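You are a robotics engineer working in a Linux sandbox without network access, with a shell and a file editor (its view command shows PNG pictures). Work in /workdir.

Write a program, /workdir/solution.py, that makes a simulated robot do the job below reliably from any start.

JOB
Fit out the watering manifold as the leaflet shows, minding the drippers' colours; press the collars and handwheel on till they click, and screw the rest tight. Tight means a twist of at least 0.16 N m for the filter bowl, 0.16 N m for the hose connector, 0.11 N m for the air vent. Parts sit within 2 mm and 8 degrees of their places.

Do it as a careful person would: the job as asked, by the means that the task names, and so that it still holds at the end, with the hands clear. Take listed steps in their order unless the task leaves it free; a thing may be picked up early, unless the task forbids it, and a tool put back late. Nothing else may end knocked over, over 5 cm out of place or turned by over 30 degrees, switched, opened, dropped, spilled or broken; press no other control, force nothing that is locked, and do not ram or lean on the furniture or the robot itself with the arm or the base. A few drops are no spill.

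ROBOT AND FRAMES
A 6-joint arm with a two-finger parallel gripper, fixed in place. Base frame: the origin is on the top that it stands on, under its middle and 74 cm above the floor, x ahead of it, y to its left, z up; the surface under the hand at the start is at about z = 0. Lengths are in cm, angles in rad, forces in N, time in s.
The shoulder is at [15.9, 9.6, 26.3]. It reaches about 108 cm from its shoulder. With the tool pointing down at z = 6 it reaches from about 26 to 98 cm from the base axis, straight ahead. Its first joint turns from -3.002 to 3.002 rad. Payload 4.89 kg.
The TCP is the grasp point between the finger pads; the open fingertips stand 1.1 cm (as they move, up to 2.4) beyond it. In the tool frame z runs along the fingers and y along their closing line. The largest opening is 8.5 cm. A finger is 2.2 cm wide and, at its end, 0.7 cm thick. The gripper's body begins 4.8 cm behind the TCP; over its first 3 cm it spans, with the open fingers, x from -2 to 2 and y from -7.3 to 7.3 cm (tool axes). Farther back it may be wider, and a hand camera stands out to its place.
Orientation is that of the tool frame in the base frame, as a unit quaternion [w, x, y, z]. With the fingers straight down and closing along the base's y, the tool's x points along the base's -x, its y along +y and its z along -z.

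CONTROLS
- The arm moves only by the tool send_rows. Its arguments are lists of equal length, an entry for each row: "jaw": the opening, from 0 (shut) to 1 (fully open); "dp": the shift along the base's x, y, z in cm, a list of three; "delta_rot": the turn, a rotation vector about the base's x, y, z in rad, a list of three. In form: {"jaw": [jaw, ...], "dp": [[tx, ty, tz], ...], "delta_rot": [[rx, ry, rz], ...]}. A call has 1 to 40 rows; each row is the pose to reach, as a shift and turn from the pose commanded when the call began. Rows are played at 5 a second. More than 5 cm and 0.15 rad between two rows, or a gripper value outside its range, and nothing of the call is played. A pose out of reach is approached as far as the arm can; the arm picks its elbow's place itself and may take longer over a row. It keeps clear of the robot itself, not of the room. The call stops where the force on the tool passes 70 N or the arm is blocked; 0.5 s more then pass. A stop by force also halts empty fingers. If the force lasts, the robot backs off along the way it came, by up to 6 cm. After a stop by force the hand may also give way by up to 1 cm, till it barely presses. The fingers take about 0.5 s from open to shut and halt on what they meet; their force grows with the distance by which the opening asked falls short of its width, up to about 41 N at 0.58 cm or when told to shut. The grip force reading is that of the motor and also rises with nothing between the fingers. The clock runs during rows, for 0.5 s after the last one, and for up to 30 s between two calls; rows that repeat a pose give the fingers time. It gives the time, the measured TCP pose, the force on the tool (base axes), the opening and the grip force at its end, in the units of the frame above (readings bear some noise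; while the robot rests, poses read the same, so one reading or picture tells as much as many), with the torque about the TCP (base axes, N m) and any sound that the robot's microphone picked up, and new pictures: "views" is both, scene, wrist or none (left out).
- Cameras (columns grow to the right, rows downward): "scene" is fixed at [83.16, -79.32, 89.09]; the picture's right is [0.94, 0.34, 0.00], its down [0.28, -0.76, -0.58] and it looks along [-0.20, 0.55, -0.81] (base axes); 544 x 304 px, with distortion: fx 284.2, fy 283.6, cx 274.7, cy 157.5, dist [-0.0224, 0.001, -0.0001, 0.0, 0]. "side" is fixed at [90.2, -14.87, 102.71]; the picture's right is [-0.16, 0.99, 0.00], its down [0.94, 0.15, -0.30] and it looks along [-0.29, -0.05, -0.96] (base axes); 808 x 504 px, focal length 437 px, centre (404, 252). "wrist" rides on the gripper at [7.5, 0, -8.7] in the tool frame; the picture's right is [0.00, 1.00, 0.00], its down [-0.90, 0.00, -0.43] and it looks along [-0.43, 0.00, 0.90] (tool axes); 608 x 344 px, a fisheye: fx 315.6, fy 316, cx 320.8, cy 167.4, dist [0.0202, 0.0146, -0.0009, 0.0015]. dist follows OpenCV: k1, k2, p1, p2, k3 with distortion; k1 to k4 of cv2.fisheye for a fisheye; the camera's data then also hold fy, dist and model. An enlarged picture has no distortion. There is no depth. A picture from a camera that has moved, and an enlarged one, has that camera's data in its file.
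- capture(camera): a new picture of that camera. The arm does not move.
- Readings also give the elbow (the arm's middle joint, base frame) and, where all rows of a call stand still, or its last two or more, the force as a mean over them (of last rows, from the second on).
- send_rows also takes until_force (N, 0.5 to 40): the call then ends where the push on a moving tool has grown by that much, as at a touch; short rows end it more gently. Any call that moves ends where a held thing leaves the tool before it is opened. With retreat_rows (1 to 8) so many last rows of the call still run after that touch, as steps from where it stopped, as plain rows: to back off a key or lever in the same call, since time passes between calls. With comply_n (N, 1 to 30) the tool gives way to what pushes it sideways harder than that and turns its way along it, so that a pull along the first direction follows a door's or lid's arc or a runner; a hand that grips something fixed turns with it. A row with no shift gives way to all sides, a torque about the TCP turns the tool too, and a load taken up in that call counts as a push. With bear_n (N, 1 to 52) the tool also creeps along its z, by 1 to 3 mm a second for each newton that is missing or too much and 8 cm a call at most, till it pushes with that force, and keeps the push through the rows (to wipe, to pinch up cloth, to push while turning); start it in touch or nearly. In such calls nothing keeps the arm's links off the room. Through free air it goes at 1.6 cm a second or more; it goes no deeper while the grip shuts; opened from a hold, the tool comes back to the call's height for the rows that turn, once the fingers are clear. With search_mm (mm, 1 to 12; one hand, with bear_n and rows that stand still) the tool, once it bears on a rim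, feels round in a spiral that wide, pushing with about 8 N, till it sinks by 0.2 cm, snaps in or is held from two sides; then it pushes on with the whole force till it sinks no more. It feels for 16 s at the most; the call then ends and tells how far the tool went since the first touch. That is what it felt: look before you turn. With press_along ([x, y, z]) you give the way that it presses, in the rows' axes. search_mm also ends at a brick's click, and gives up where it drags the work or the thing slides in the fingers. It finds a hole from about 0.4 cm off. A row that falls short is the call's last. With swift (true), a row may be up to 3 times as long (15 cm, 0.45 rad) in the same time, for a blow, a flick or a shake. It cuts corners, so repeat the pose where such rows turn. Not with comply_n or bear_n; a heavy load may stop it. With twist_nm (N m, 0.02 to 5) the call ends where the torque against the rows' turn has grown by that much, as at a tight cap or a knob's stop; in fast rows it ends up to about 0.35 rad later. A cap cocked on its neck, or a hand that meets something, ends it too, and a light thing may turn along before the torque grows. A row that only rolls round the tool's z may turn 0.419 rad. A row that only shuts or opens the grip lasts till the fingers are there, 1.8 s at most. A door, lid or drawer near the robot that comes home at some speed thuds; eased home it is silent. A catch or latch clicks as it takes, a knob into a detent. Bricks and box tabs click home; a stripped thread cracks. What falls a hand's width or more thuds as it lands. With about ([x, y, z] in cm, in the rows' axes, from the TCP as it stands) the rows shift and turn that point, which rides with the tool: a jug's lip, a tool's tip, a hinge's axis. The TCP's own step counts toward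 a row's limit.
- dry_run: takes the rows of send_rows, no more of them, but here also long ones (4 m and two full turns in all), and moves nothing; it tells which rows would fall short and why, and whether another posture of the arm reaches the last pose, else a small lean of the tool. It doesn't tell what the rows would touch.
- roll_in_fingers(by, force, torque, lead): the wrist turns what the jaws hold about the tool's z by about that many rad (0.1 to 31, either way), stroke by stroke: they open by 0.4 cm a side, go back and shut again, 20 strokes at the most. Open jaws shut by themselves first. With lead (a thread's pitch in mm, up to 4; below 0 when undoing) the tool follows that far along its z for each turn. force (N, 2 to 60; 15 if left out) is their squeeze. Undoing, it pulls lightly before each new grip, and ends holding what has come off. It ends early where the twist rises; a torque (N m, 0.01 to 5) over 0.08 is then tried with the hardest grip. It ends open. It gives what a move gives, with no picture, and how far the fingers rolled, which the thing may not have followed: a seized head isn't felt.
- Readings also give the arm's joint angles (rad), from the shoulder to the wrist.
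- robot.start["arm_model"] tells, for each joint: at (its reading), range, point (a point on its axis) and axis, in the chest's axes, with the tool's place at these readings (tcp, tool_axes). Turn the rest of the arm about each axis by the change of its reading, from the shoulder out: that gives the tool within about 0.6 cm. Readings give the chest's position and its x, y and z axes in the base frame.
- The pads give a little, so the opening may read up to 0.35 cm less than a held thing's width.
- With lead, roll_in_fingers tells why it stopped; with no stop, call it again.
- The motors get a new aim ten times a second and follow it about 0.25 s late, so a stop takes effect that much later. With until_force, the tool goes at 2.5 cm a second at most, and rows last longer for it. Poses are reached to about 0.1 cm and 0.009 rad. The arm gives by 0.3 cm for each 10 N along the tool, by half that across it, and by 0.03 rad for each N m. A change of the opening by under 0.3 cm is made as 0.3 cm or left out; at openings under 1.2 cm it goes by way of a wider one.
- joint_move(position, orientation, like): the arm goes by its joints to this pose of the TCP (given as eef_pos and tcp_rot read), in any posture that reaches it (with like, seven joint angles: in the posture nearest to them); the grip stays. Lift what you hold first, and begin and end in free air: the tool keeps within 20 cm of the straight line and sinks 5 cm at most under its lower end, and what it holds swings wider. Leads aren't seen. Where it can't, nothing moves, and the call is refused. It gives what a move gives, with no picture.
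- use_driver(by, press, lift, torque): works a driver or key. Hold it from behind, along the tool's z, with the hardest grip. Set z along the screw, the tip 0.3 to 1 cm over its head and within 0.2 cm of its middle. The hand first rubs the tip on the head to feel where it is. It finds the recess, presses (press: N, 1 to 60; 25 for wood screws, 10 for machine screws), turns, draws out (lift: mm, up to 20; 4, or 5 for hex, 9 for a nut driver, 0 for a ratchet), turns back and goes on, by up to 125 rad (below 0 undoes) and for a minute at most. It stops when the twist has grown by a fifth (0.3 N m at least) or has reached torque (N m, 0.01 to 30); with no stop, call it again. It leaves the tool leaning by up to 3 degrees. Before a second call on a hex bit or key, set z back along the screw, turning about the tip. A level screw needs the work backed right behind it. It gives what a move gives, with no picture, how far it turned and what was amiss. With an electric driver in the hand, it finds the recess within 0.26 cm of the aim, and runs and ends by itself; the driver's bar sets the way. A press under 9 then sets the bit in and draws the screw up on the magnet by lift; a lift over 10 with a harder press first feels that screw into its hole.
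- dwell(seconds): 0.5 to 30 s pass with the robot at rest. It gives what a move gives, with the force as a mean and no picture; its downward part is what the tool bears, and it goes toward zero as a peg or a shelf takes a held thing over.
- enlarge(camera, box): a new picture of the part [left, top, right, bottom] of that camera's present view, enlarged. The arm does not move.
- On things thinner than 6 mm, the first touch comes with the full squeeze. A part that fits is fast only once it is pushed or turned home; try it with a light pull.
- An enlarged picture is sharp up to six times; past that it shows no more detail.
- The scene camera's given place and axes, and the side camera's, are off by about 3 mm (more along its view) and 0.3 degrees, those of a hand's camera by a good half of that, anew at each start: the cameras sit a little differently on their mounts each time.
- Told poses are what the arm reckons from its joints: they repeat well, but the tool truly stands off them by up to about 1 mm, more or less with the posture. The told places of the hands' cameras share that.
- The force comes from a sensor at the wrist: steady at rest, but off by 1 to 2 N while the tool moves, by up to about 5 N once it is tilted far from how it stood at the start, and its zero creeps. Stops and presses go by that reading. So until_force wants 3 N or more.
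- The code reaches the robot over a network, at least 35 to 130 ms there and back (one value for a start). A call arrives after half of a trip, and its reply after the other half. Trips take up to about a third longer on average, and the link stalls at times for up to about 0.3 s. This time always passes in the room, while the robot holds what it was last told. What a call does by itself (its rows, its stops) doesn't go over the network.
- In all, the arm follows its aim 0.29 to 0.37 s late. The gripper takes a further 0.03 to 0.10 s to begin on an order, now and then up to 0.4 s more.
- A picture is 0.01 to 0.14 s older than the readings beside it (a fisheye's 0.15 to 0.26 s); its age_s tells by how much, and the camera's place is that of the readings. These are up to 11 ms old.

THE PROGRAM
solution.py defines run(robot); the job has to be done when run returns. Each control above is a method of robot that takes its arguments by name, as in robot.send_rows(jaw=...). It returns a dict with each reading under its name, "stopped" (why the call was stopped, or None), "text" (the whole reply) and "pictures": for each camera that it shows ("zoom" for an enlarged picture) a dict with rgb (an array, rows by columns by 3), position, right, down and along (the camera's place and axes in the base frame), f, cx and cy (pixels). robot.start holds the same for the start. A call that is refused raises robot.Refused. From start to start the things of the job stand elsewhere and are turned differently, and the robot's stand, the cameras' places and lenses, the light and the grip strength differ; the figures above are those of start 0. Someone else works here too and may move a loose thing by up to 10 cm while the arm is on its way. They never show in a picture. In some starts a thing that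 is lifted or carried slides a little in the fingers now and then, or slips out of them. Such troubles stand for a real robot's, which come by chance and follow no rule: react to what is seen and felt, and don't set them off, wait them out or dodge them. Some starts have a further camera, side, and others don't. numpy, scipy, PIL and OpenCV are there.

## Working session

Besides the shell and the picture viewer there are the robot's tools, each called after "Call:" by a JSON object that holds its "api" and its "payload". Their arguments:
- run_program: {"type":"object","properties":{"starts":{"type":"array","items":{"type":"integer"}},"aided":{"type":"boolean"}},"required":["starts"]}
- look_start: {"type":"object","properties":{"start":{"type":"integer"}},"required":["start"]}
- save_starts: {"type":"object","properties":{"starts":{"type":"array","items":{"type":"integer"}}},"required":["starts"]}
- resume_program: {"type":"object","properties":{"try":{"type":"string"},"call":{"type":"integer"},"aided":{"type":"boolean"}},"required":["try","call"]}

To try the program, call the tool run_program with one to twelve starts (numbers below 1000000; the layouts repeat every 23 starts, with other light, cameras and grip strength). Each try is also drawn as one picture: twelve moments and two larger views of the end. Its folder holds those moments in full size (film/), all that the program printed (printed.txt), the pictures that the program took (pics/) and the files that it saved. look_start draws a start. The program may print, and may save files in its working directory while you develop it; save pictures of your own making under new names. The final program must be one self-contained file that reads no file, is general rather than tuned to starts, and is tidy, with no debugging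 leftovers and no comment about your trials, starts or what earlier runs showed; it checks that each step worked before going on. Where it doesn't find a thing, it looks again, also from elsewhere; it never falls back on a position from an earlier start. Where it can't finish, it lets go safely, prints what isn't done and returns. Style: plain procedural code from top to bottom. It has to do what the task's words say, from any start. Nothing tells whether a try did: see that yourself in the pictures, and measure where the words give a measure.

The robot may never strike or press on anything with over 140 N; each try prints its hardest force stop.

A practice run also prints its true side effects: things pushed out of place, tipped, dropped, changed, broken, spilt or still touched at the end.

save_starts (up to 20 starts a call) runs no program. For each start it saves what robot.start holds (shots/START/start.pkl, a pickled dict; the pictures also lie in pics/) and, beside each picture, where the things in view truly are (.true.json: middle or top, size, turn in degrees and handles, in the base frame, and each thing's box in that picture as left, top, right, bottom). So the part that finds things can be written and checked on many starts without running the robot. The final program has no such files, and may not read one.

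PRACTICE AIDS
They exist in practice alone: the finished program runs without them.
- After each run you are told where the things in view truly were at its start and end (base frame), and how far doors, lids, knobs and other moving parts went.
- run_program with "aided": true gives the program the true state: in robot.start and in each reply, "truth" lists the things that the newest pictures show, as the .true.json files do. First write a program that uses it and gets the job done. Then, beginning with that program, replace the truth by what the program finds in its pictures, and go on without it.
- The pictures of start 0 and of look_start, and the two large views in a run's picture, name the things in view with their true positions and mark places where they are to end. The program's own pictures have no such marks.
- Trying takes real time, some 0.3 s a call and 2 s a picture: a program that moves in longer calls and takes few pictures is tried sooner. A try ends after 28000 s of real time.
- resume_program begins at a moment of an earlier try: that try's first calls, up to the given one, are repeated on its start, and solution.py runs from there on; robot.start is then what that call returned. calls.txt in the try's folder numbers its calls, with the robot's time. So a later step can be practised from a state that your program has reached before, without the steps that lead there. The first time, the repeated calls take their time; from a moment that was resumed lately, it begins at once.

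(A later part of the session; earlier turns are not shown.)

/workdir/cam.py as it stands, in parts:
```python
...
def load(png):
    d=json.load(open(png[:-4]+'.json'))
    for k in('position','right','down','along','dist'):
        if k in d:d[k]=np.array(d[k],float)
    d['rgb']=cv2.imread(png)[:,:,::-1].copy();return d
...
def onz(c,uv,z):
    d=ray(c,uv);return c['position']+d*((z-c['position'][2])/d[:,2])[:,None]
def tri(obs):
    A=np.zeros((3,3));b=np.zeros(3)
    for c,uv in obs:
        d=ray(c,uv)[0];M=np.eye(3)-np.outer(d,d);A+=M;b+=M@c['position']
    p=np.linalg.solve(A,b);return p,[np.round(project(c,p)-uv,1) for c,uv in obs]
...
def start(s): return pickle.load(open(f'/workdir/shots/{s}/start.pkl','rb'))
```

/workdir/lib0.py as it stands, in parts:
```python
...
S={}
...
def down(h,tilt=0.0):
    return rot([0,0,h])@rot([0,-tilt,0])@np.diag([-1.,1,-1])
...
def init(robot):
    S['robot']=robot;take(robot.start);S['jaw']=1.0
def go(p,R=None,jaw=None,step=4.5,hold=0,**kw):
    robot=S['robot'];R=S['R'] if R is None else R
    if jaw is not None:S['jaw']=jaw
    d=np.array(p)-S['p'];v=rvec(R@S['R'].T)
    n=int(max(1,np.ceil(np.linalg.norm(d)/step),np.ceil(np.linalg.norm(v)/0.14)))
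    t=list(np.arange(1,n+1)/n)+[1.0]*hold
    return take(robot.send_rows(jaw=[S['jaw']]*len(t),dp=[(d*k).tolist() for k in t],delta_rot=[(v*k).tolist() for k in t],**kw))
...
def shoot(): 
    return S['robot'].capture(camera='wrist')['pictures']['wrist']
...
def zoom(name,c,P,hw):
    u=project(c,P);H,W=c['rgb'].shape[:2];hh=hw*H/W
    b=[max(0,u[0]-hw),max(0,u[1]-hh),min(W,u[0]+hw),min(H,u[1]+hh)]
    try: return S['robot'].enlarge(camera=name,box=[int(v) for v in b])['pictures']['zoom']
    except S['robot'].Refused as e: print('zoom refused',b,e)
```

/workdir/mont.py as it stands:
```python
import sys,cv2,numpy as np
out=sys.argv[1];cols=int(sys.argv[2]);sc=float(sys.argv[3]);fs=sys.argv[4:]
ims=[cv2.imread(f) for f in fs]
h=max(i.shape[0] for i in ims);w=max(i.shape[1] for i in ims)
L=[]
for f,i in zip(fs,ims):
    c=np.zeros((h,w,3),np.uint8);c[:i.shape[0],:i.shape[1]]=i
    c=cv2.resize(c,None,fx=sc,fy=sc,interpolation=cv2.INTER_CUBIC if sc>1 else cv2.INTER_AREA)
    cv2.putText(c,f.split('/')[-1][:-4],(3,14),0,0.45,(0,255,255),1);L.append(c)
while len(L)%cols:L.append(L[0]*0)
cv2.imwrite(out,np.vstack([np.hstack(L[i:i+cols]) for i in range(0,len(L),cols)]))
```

View /workdir/pics/m.png

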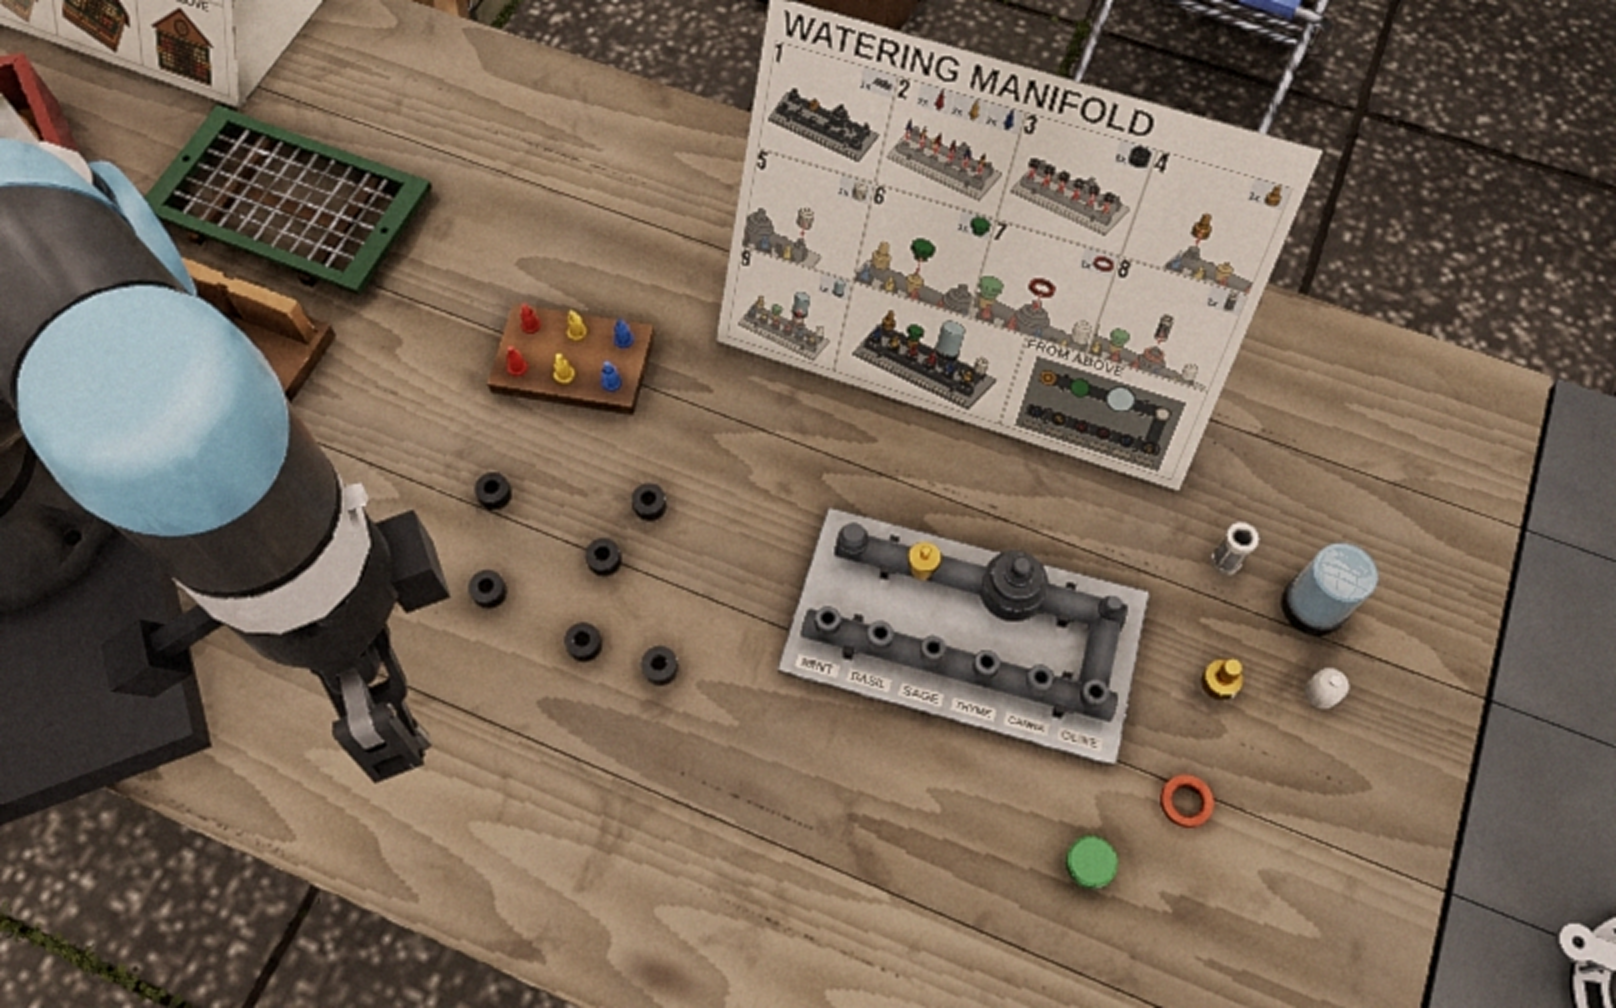

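```bash
cd /workdir; python3 - <<'E'
from cam import *
sd=start(4)['pictures']['side'];z=load('runs/004_start4/pics/001_zoom.png')
C=[]
for a,b in (((771,0),(310,35)),((1321,152),(609,171)),((717,340),(205,259)),((1179,490),(446,445))):
    p,e=tri([(sd,np.array(a)/2-.25),(z,np.array(b)/1.5-.17)]);print(p,e);C.append(p)
C=np.array(C);print(np.linalg.norm(C[0]-C[1]),np.linalg.norm(C[2]-C[3]),np.linalg.norm(C[0]-C[2]),np.linalg.norm(C[1]-C[3]), (C[0]-C[2]),C[1]-C[3])
print(onz(z,np.array((571,380))/1.5,0))
for n,u,h in(('wheel',(1092,862),2.2),('conn',(1222,680),1.5),('vent',(1326,688),2)): print(n,onz(sd,np.array(u)/2,h))
sc=start(12)['pictures']['scene']
for n,u,h in(('wheel',(303,275),2),('conn',(352,337),1.2),('vent',(321,367),1.5),('BL',(415,364),0.3),('TL',(667,232),26),('TR',(478,380),26)): print(n,onz(sc,np.array(u)/1.5,h))
E
cat lib0.py > solution.py; cat >> solution.py <<'E'
def look(P,h,dist,tilt=0,hw=None):
    R=down(h,tilt);al=R@np.array([-.43,0,.9]);cam=np.array(P)-al*dist
    go(cam-R@np.array([7.5,0,-8.7]),R);c=shoot()
    if hw: zoom('wrist',c,P,hw)
def run(robot):
    init(robot)
    a=np.radians(-39);M=np.array([70.7,-32.3,0]);ex=np.array([np.cos(a),np.sin(a),0]);ey=np.array([-np.sin(a),np.cos(a),0]);ez=np.array([0,0,1])
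    go([55,-30,30],down(a))
    for h in (a-0.6,a+0.5,a+1.57,a+2.4):
        look(M+3*ez,h,27)
    for x,y,z in ((-10.5,4,4),(-4.5,4,4),(2.8,4,5),(10.5,4,4),(-8.4,-2.6,3),(0,-2.6,3),(8.4,-2.6,3)):
        for h,t in ((a+0.1,0),(a+1.57,0.25),(a+2.5,0)):
            look(M+x*ex+y*ey+z*ez,h,20,t,hw=80)
    go(S['p']*[1,1,0]+[0,0,22])
    for h,t in ((0,0),(1.2,0.35),(-1.2,0.35)):
        look([49.5,3.7,2.5],h,20,t,hw=110)
    for h,t in ((0,0),(1.2,0.35),(-1.2,0.35)):
        look([51.1,-12,0.8],h,17,t,hw=55)
E
```

```text
[72.1519675  11.48420022 27.05136505] [array([-0.2,  0.3]), array([ 0.2, -0.1])]
[102.60776077 -16.82958822  26.96367818] [array([-1.2,  1.2]), array([ 1.5, -0.9])]
[62.17919621  1.08604626  0.82978772] [array([-0.,  0.]), array([-0.,  0.])]
[ 92.45468494 -27.83981651   1.59346629] [array([-0.2,  0.3]), array([ 0.3, -0.1])]
41.584055222443176 41.87951719060012 29.91903893287766 29.461122299579902 [ 9.97277129 10.39815396 26.22157733] [10.15307583 11.01022829 25.37021189]
[[105.56099312 -12.42596709   0.        ]]
wheel [[ 71.50096566 -52.28219043   2.2       ]]
conn [[ 87.57006156 -43.64808789   1.5       ]]
vent [[ 94.49130241 -47.36349461   2.        ]]
wheel [[ 38.56682175 -18.43220687   2.        ]]
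conn [[51.41993508 -5.00922095  1.2       ]]
vent [[58.37079901 -9.69390615  1.5       ]]
BL [[55.23742695  8.22004124  0.3       ]]
TL [[37.60894993 48.95442595 26.        ]]
TR [[66.40531997 17.76724037 26.        ]]
```

Call:
{"api": "run_program", "payload": {"starts": [4]}}

```text
start 4: the program ran to its end; ended at 104 s after 91 calls; force stops 0; side effects: none; picture: runs/008_start4/film.png
truly, at the start (base frame, cm): watering manifold middle [70.7, -32.3, 3.4], turned -39.0 degrees; blue dripper middle [51.9, -0.4, 2.7], turned -32.0 degrees; yellow dripper middle [48.3, 1.9, 2.7], turned -32.0 degrees; red dripper middle [44.8, 4.1, 2.7], turned -32.0 degrees; red dripper middle [47.1, 7.8, 2.7], turned -32.0 degrees; blue dripper middle [54.2, 3.3, 2.7], turned -32.0 degrees; yellow dripper middle [50.7, 5.6, 2.7], turned -32.0 degrees; filter seal middle [80.5, -50.9, 0.4], turned -64.0 degrees; filter screen middle [93.3, -34.7, 2.5], turned -41.0 degrees; locking collar middle [36.4, -14.5, 0.8], turned -53.0 degrees; locking collar middle [42.2, -21.7, 0.8], turned -38.0 degrees; locking collar middle [47.2, -25.9, 0.8], turned -65.0 degrees; locking collar middle [39.4, -6.1, 0.8], turned -80.0 degrees; locking collar middle [51.1, -12.0, 0.8], turned -56.0 degrees; locking collar middle [46.0, -15.4, 0.8], turned -11.0 degrees; filter bowl middle [98.0, -40.8, 3.9], turned -79.0 degrees
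truly, at the end (base frame, cm): watering manifold middle [70.7, -32.3, 3.4], turned -39.0 degrees; blue dripper middle [51.9, -0.4, 2.7], turned -32.0 degrees; yellow dripper middle [48.3, 1.9, 2.7], turned -32.0 degrees; red dripper middle [44.8, 4.1, 2.7], turned -32.0 degrees; red dripper middle [47.1, 7.8, 2.7], turned -32.0 degrees; blue dripper middle [54.2, 3.3, 2.7], turned -32.0 degrees; yellow dripper middle [50.7, 5.6, 2.7], turned -32.0 degrees; filter seal middle [80.5, -50.9, 0.4], turned -64.0 degrees; filter screen middle [93.3, -34.7, 2.5], turned -41.0 degrees; locking collar middle [36.4, -14.5, 0.8], turned -53.0 degrees; locking collar middle [42.2, -21.7, 0.8], turned -38.0 degrees; locking collar middle [47.2, -25.9, 0.8], turned -65.0 degrees; locking collar middle [39.4, -6.1, 0.8], turned -80.0 degrees; locking collar middle [51.1, -12.0, 0.8], turned -56.0 degrees; locking collar middle [46.0, -15.4, 0.8], turned -11.0 degrees; filter bowl middle [98.0, -40.8, 3.9], turned -79.0 degrees
```

```bash
cd /workdir; D=runs/008_start4; ls $D/pics/*.png | wc -l; python3 mont.py pics/m.png 3 0.9 $(ls $D/pics/*_wrist.png | sed -n 2,13p); python3 mont.py pics/m2.png 3 0.9 $(ls $D/pics/*_zoom.png | sed -n 1,15p); python3 mont.py pics/m3.png 3 0.9 $(ls $D/pics/*_zoom.png | sed -n 16,30p)
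```

```text
61
```

View /workdir/pics/m.png

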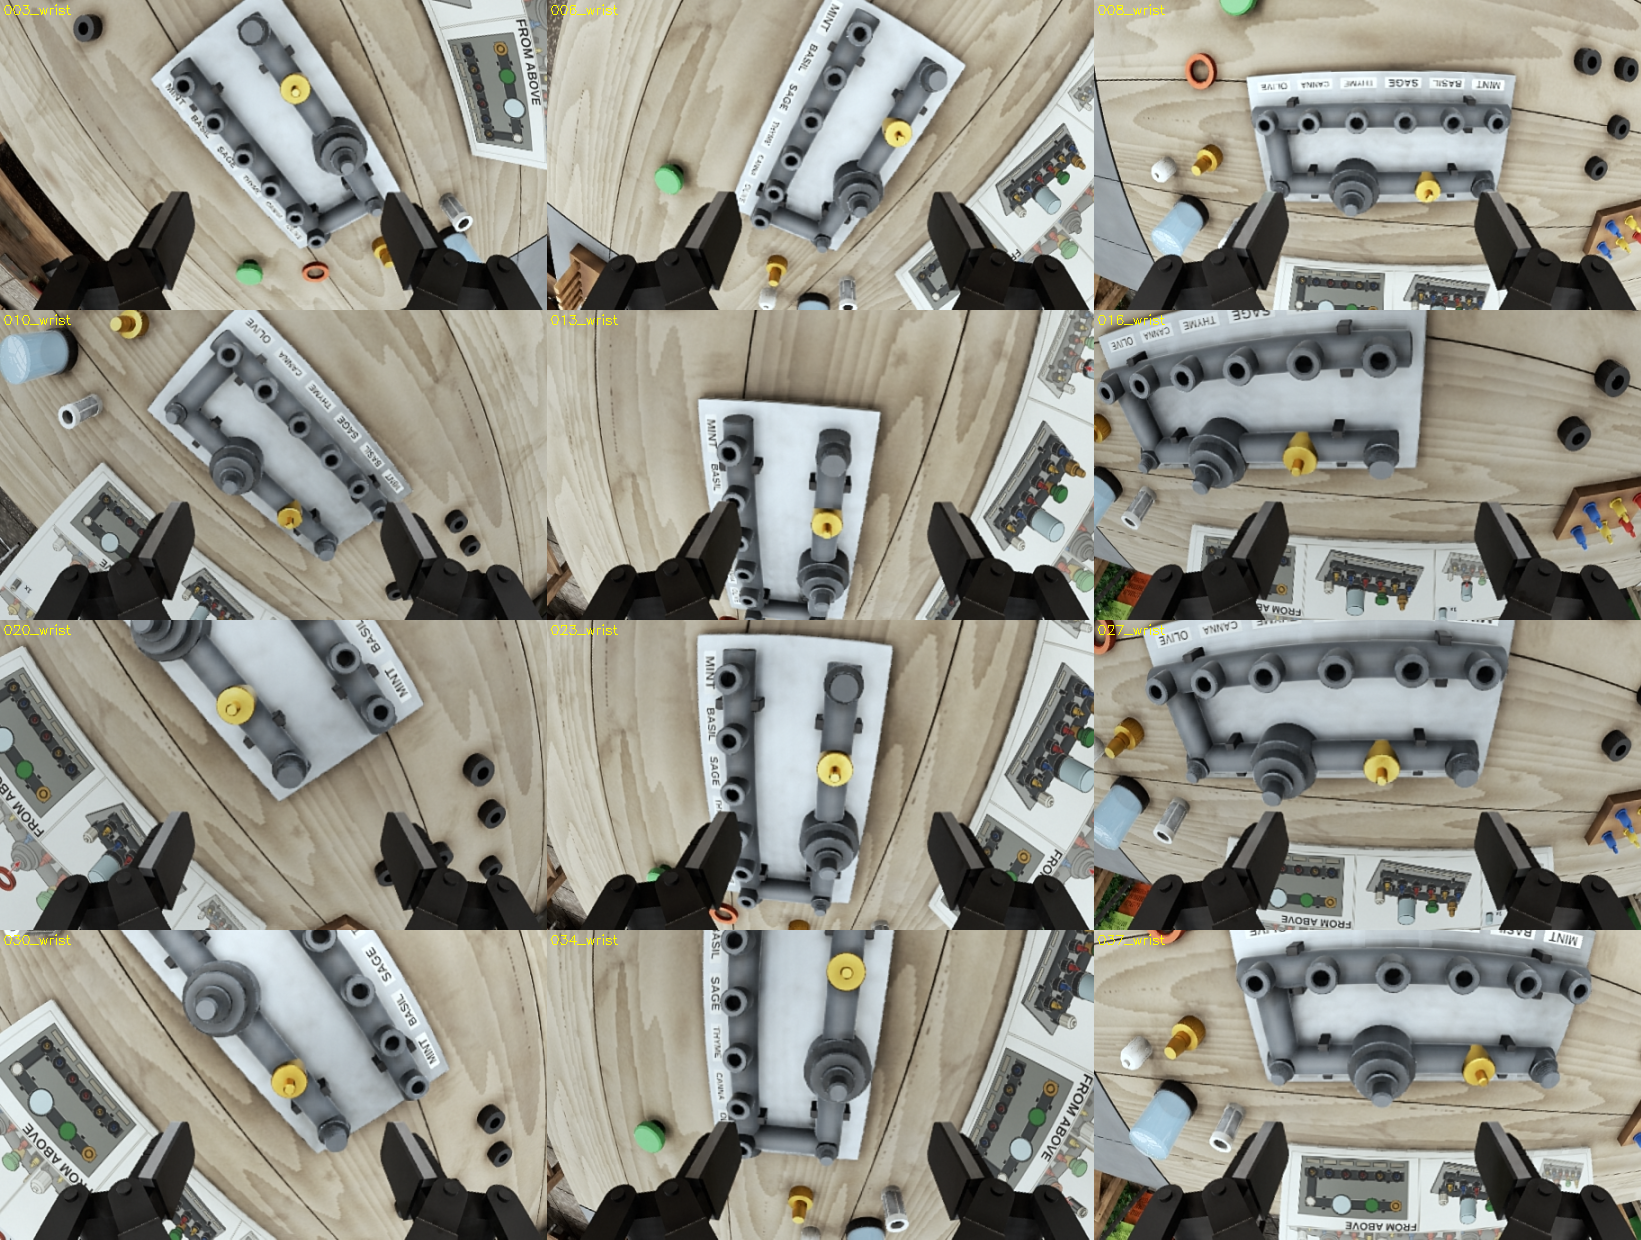

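View /workdir/pics/m2.png

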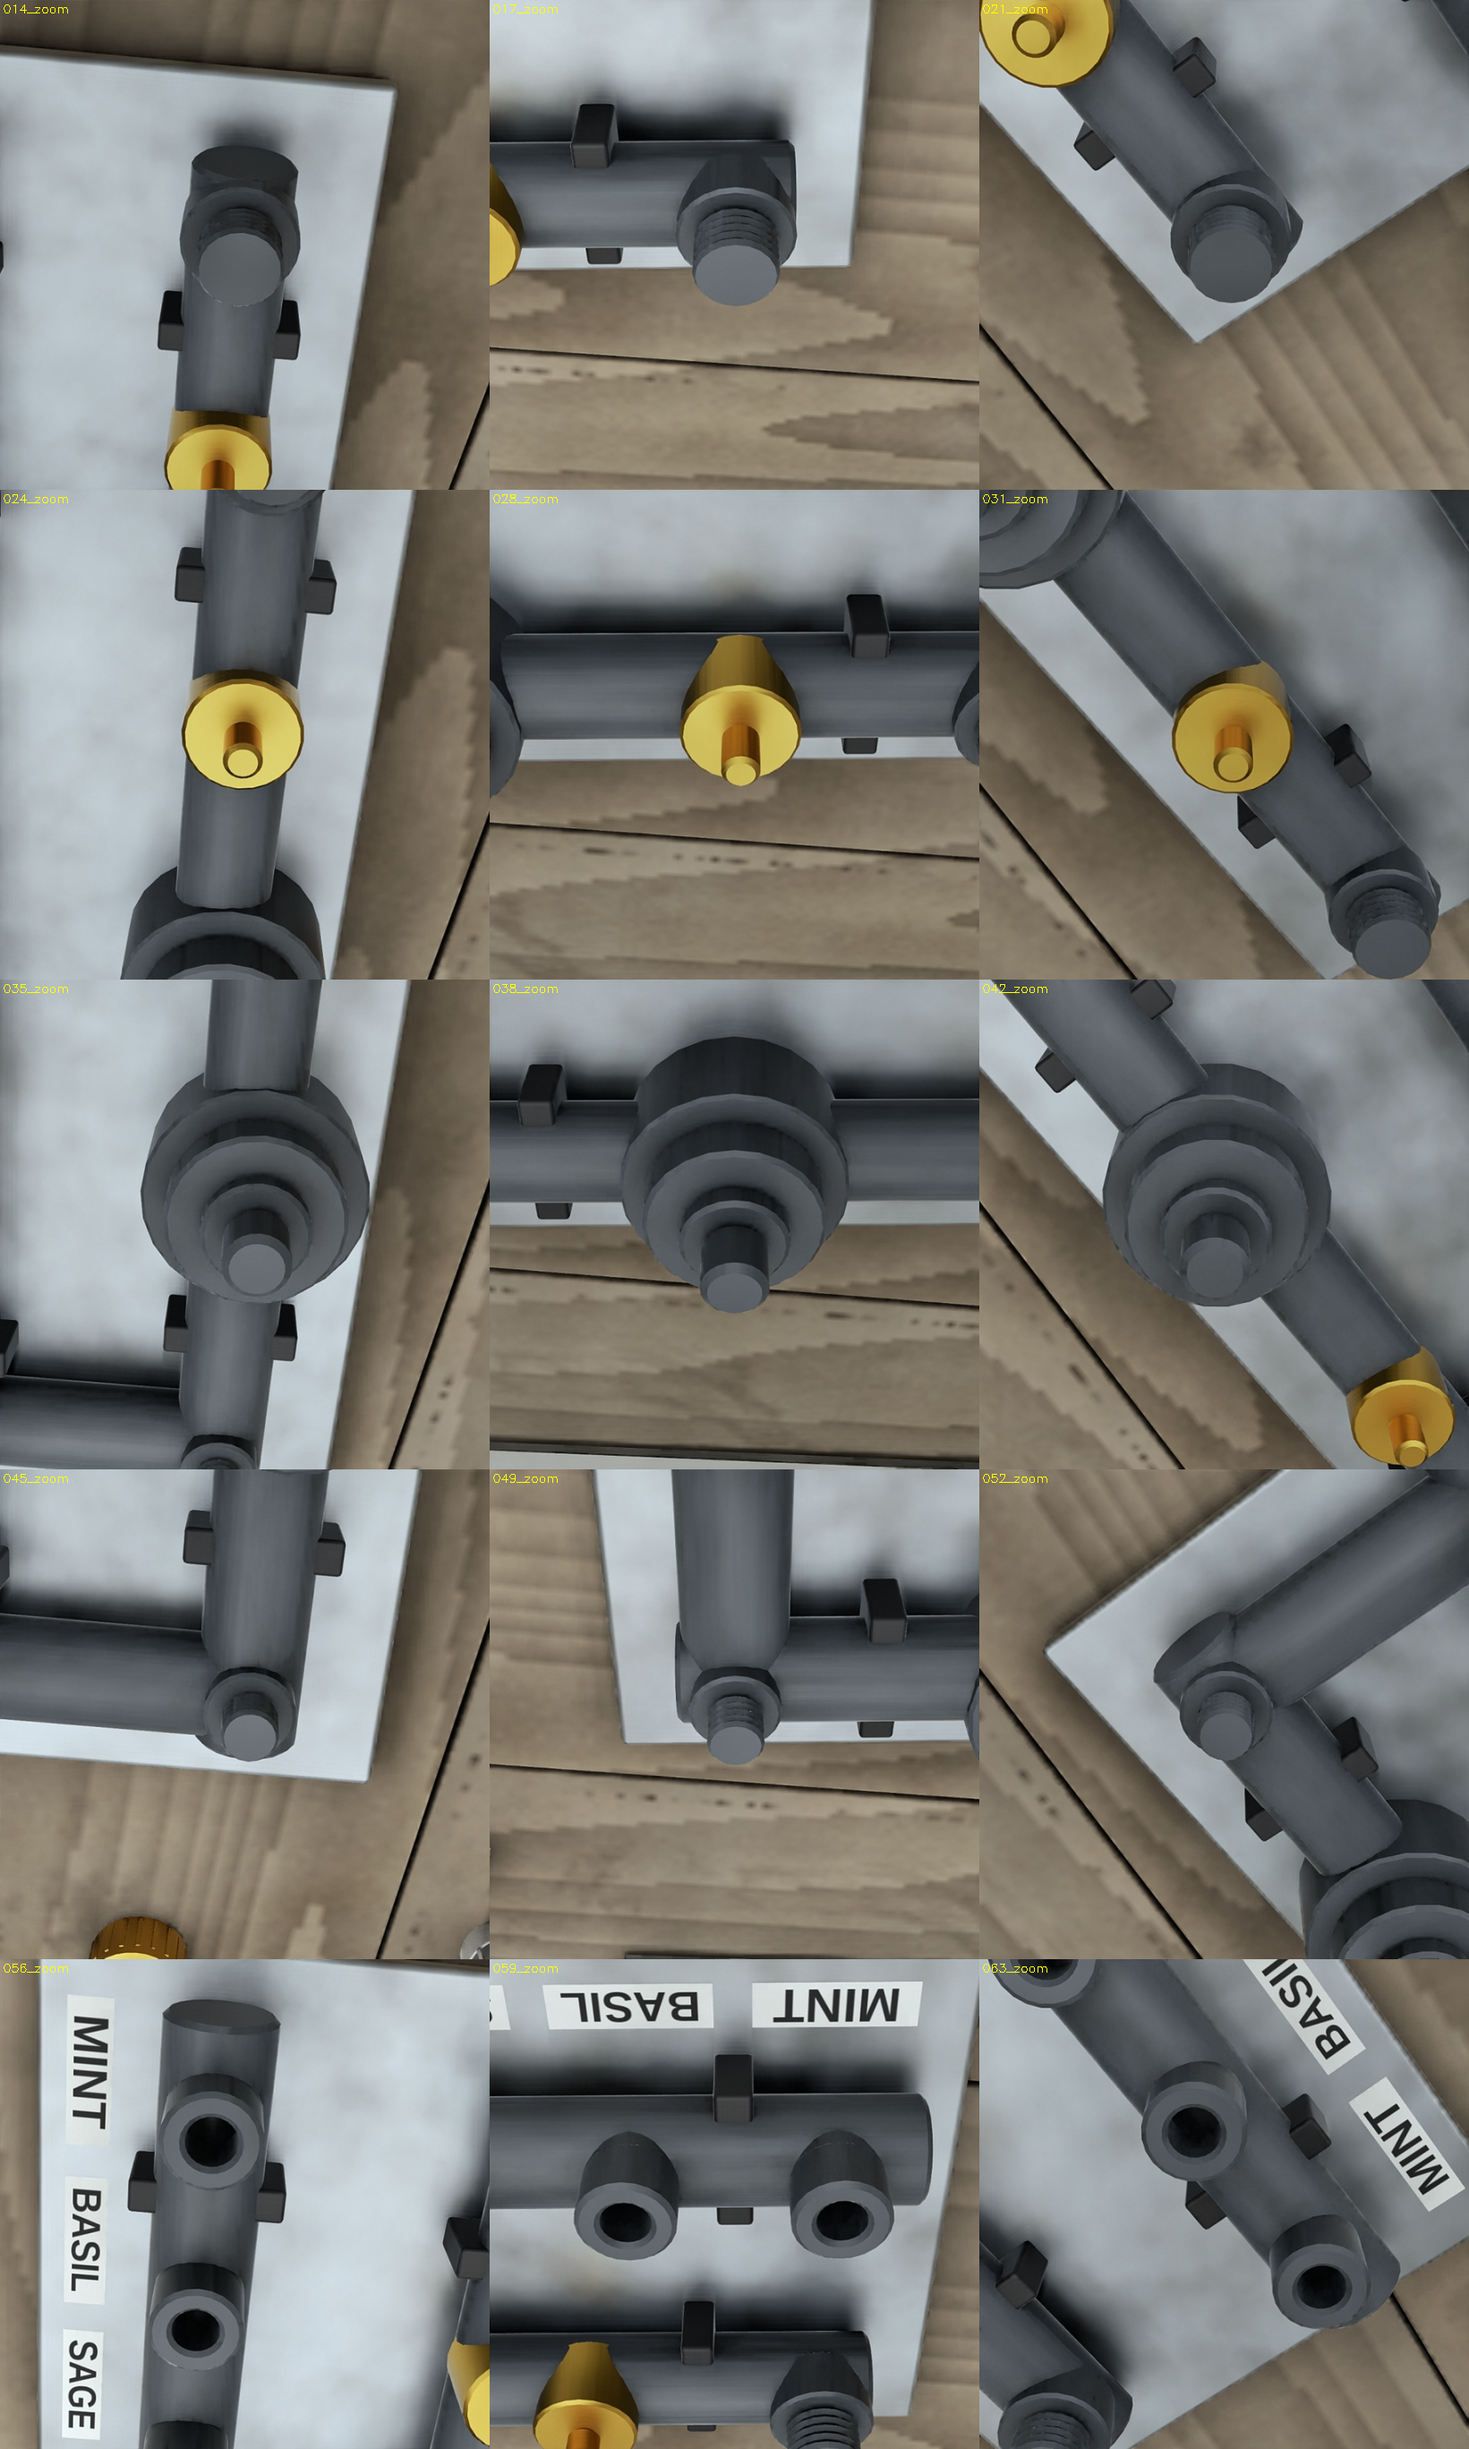

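View /workdir/pics/m3.png

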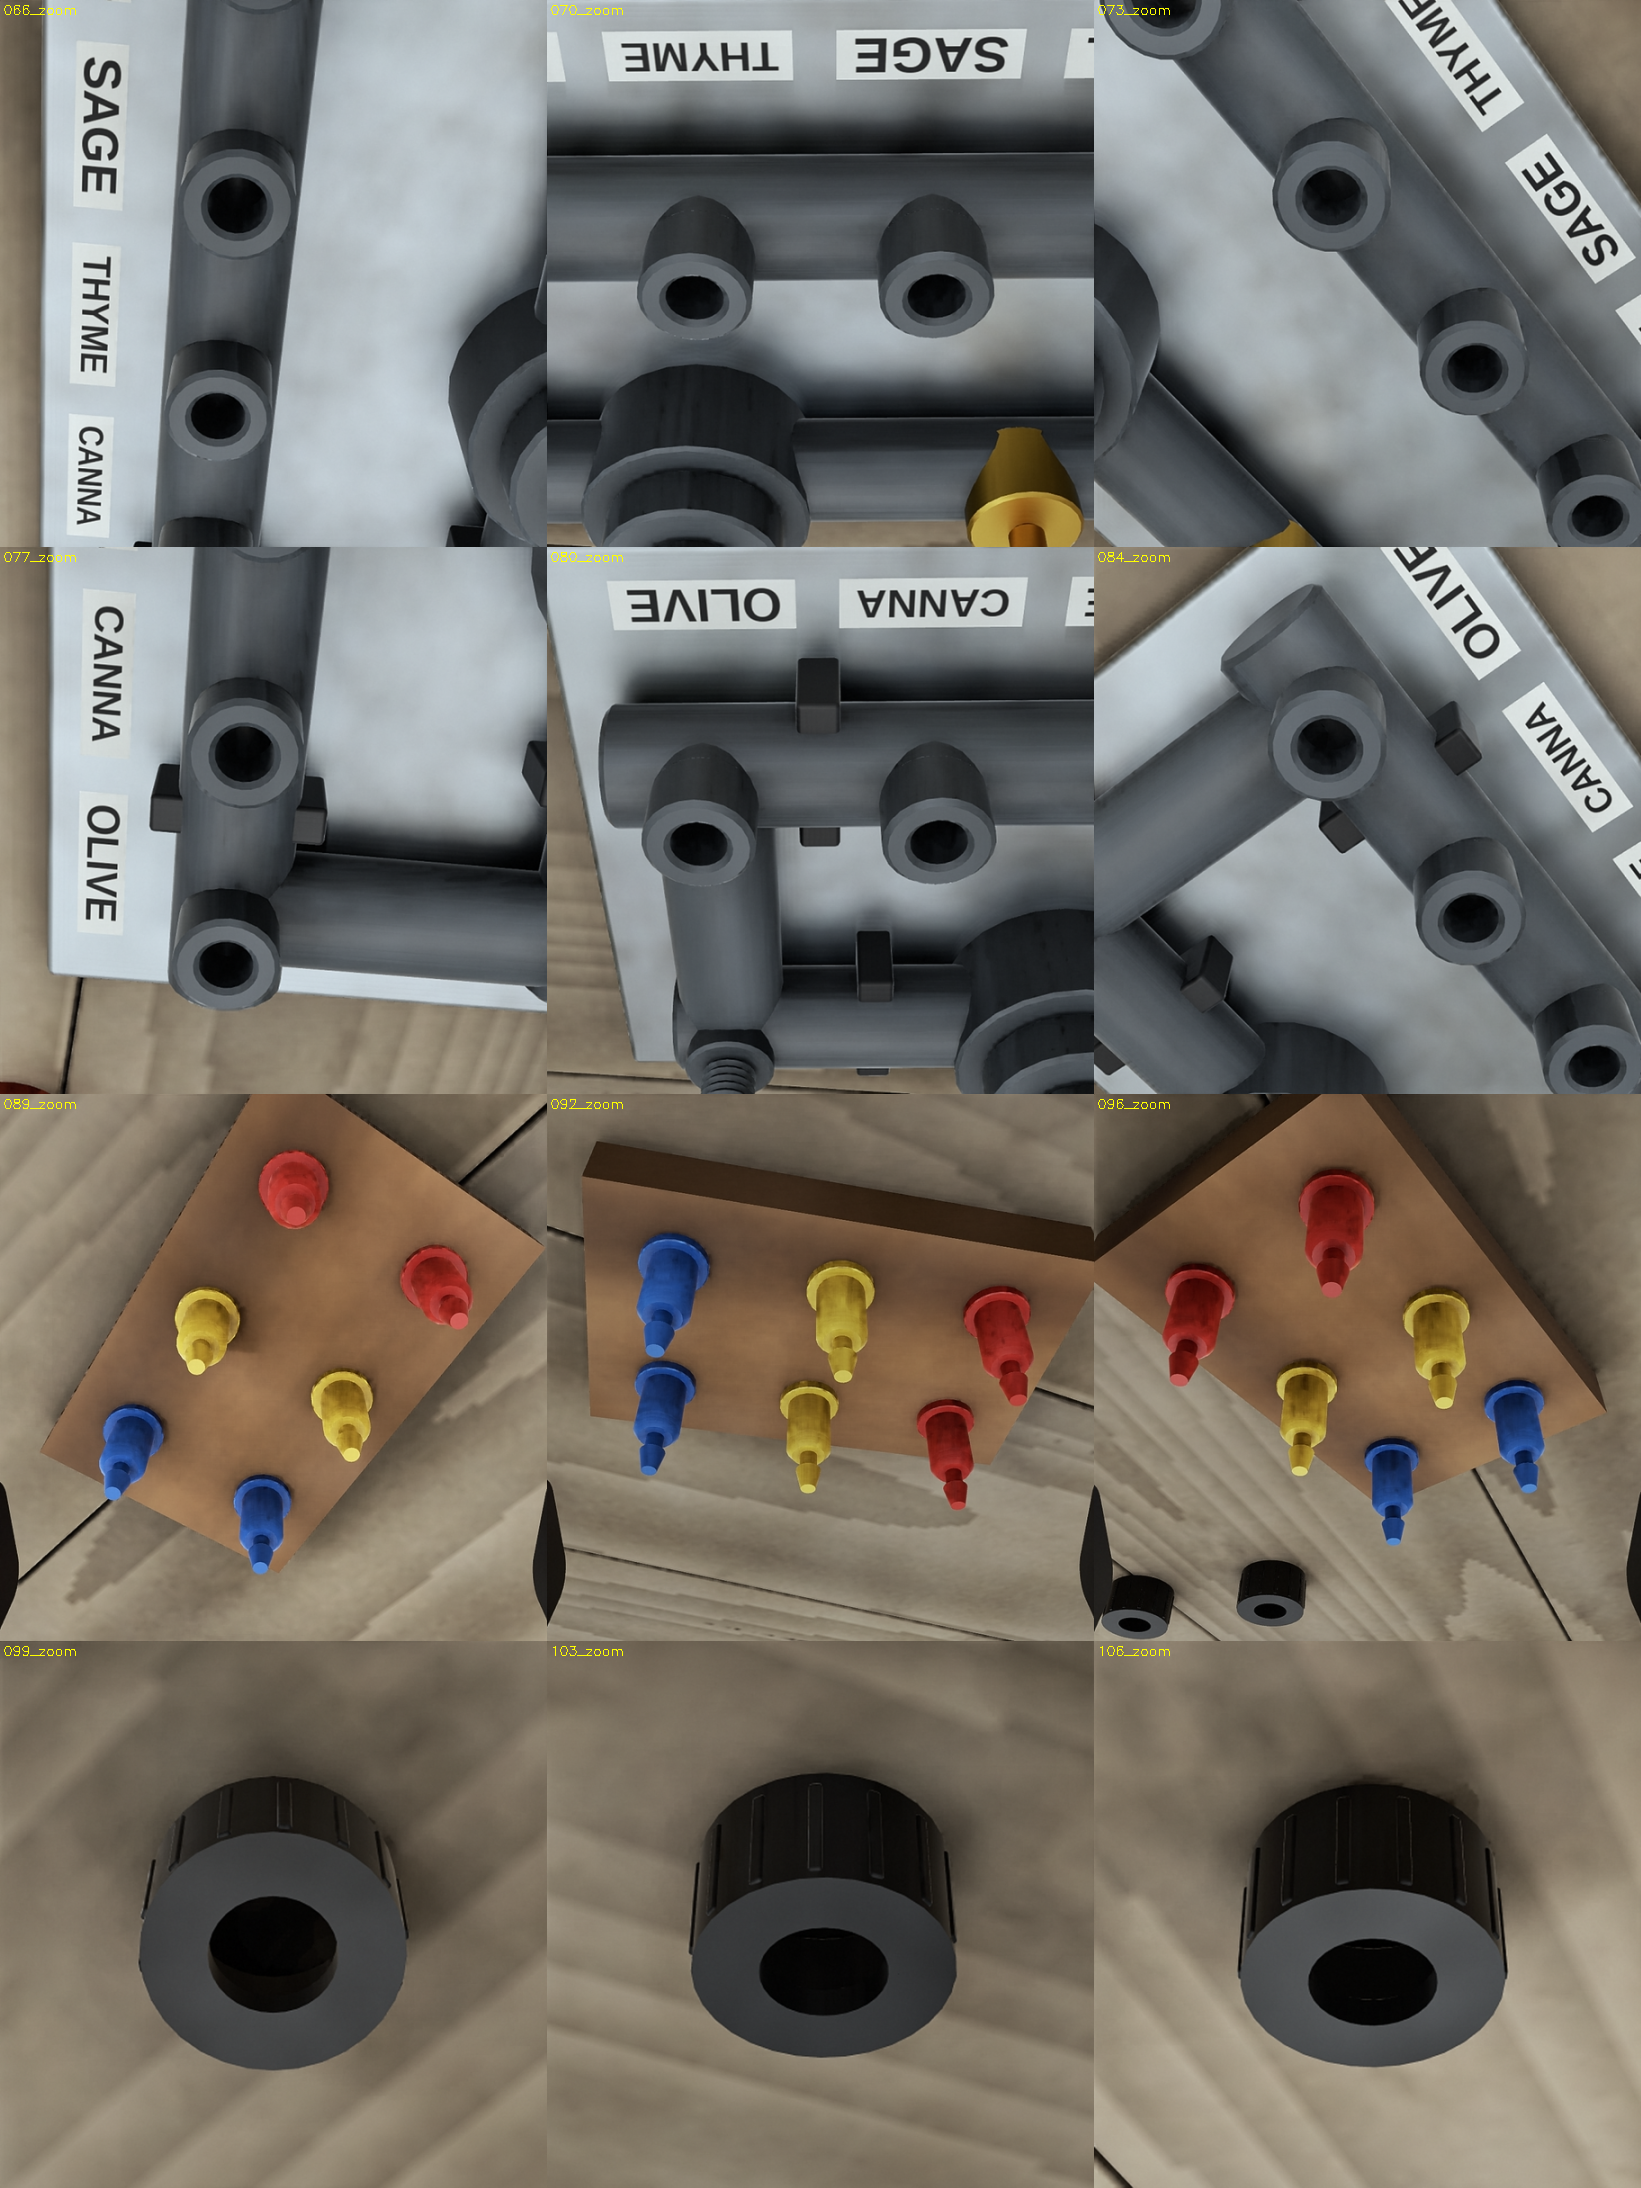

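```bash
cd /workdir; cat runs/008_start4/pics/017_zoom.json; cat lib0.py > solution.py; cat >> solution.py <<'E'
def look(P,h,dist,tilt=0,hw=None):
    R=down(h,tilt);al=R@np.array([-.43,0,.9]);cam=np.array(P)-al*dist
    p=cam-R@np.array([7.5,0,-8.7])
    go([p[0],p[1],max(p[2],15)],R);go(p,R);c=shoot()
    if hw: zoom('wrist',c,P,hw)
    go([p[0],p[1],max(p[2],15)],R)
def run(robot):
    init(robot)
    go([50,-15,25],down(0))
    for P,hw,d in (([38.6,-18.4,1.2],55,19),([36.8,-11.5,.4],55,19),([51.4,-5,2],55,20),([58.4,-9.7,1.5],55,19),([59.3,-3.8,2.5],60,21),([63,3.9,4],85,24)):
        for h,t in ((0.2,0),(1.75,0.0),(1.0,0.3),(1.45,0.7)):
            if P[0]<40: h+=0.5 if t else 0
            look(P,h,d,t,hw=hw)
E
```

```text
{"position": [56.9, -32.44, 19.28], "right": [-0.7743, 0.6328, -0.0003], "down": [0.4864, 0.5953, 0.6395], "along": [0.4049, 0.495, -0.7688], "f": 1167.1, "cx": 311.1, "cy": 301.5, "age_s": 0.215}
```

Call:
{"api": "run_program", "payload": {"starts": [12]}}

```text
start 12: the program ran to its end; ended at 117 s after 121 calls; force stops 0; side effects: none; picture: runs/009_start12/film.png
truly, at the start (base frame, cm): watering manifold middle [35.4, 9.2, 3.4], turned -46.0 degrees; blue dripper middle [22.2, 27.3, 2.7], turned -41.0 degrees; yellow dripper middle [19.0, 30.1, 2.7], turned -41.0 degrees; red dripper middle [15.8, 32.9, 2.7], turned -41.0 degrees; red dripper middle [18.7, 36.2, 2.7], turned -41.0 degrees; blue dripper middle [25.0, 30.6, 2.7], turned -41.0 degrees; yellow dripper middle [21.9, 33.4, 2.7], turned -41.0 degrees; filter seal middle [36.8, -11.5, 0.4], turned -69.0 degrees; filter screen middle [59.3, -3.8, 2.5], turned -73.0 degrees; locking collar middle [-1.2, 33.5, 0.8], turned -34.0 degrees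; locking collar middle [2.0, 26.2, 0.8], turned -80.0 degrees; locking collar middle [8.3, 19.6, 0.8], turned -20.0 degrees; locking collar middle [5.5, 36.2, 0.8], turned -24.0 degrees; locking collar middle [16.8, 23.0, 0.8], turned -48.0 degrees; locking collar middle [10.9, 15.4, 0.8], turned -48.0 degrees; filter bowl middle [63.0, 3.9, 3.9], turned -60.0 degrees
truly, at the end (base frame, cm): watering manifold middle [35.4, 9.2, 3.4], turned -46.0 degrees; blue dripper middle [22.2, 27.3, 2.7], turned -41.0 degrees; yellow dripper middle [19.0, 30.1, 2.7], turned -41.0 degrees; red dripper middle [15.8, 32.9, 2.7], turned -41.0 degrees; red dripper middle [18.7, 36.2, 2.7], turned -41.0 degrees; blue dripper middle [25.0, 30.6, 2.7], turned -41.0 degrees; yellow dripper middle [21.9, 33.4, 2.7], turned -41.0 degrees; filter seal middle [36.8, -11.5, 0.4], turned -69.0 degrees; filter screen middle [59.3, -3.8, 2.5], turned -73.0 degrees; locking collar middle [-1.2, 33.5, 0.8], turned -34.0 degrees; locking collar middle [2.0, 26.2, 0.8], turned -80.0 degrees; locking collar middle [8.3, 19.6, 0.8], turned -20.0 degrees; locking collar middle [5.5, 36.2, 0.8], turned -24.0 degrees; locking collar middle [16.8, 23.0, 0.8], turned -48.0 degrees; locking collar middle [10.9, 15.4, 0.8], turned -48.0 degrees; filter bowl middle [63.0, 3.9, 3.9], turned -60.0 degrees
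```

```bash
cd /workdir; D=$(ls -d runs/* | tail -1); echo $D; python3 mont.py pics/m.png 6 0.45 $(ls $D/pics/*_zoom.png)
```

```text
runs/009_start12
```

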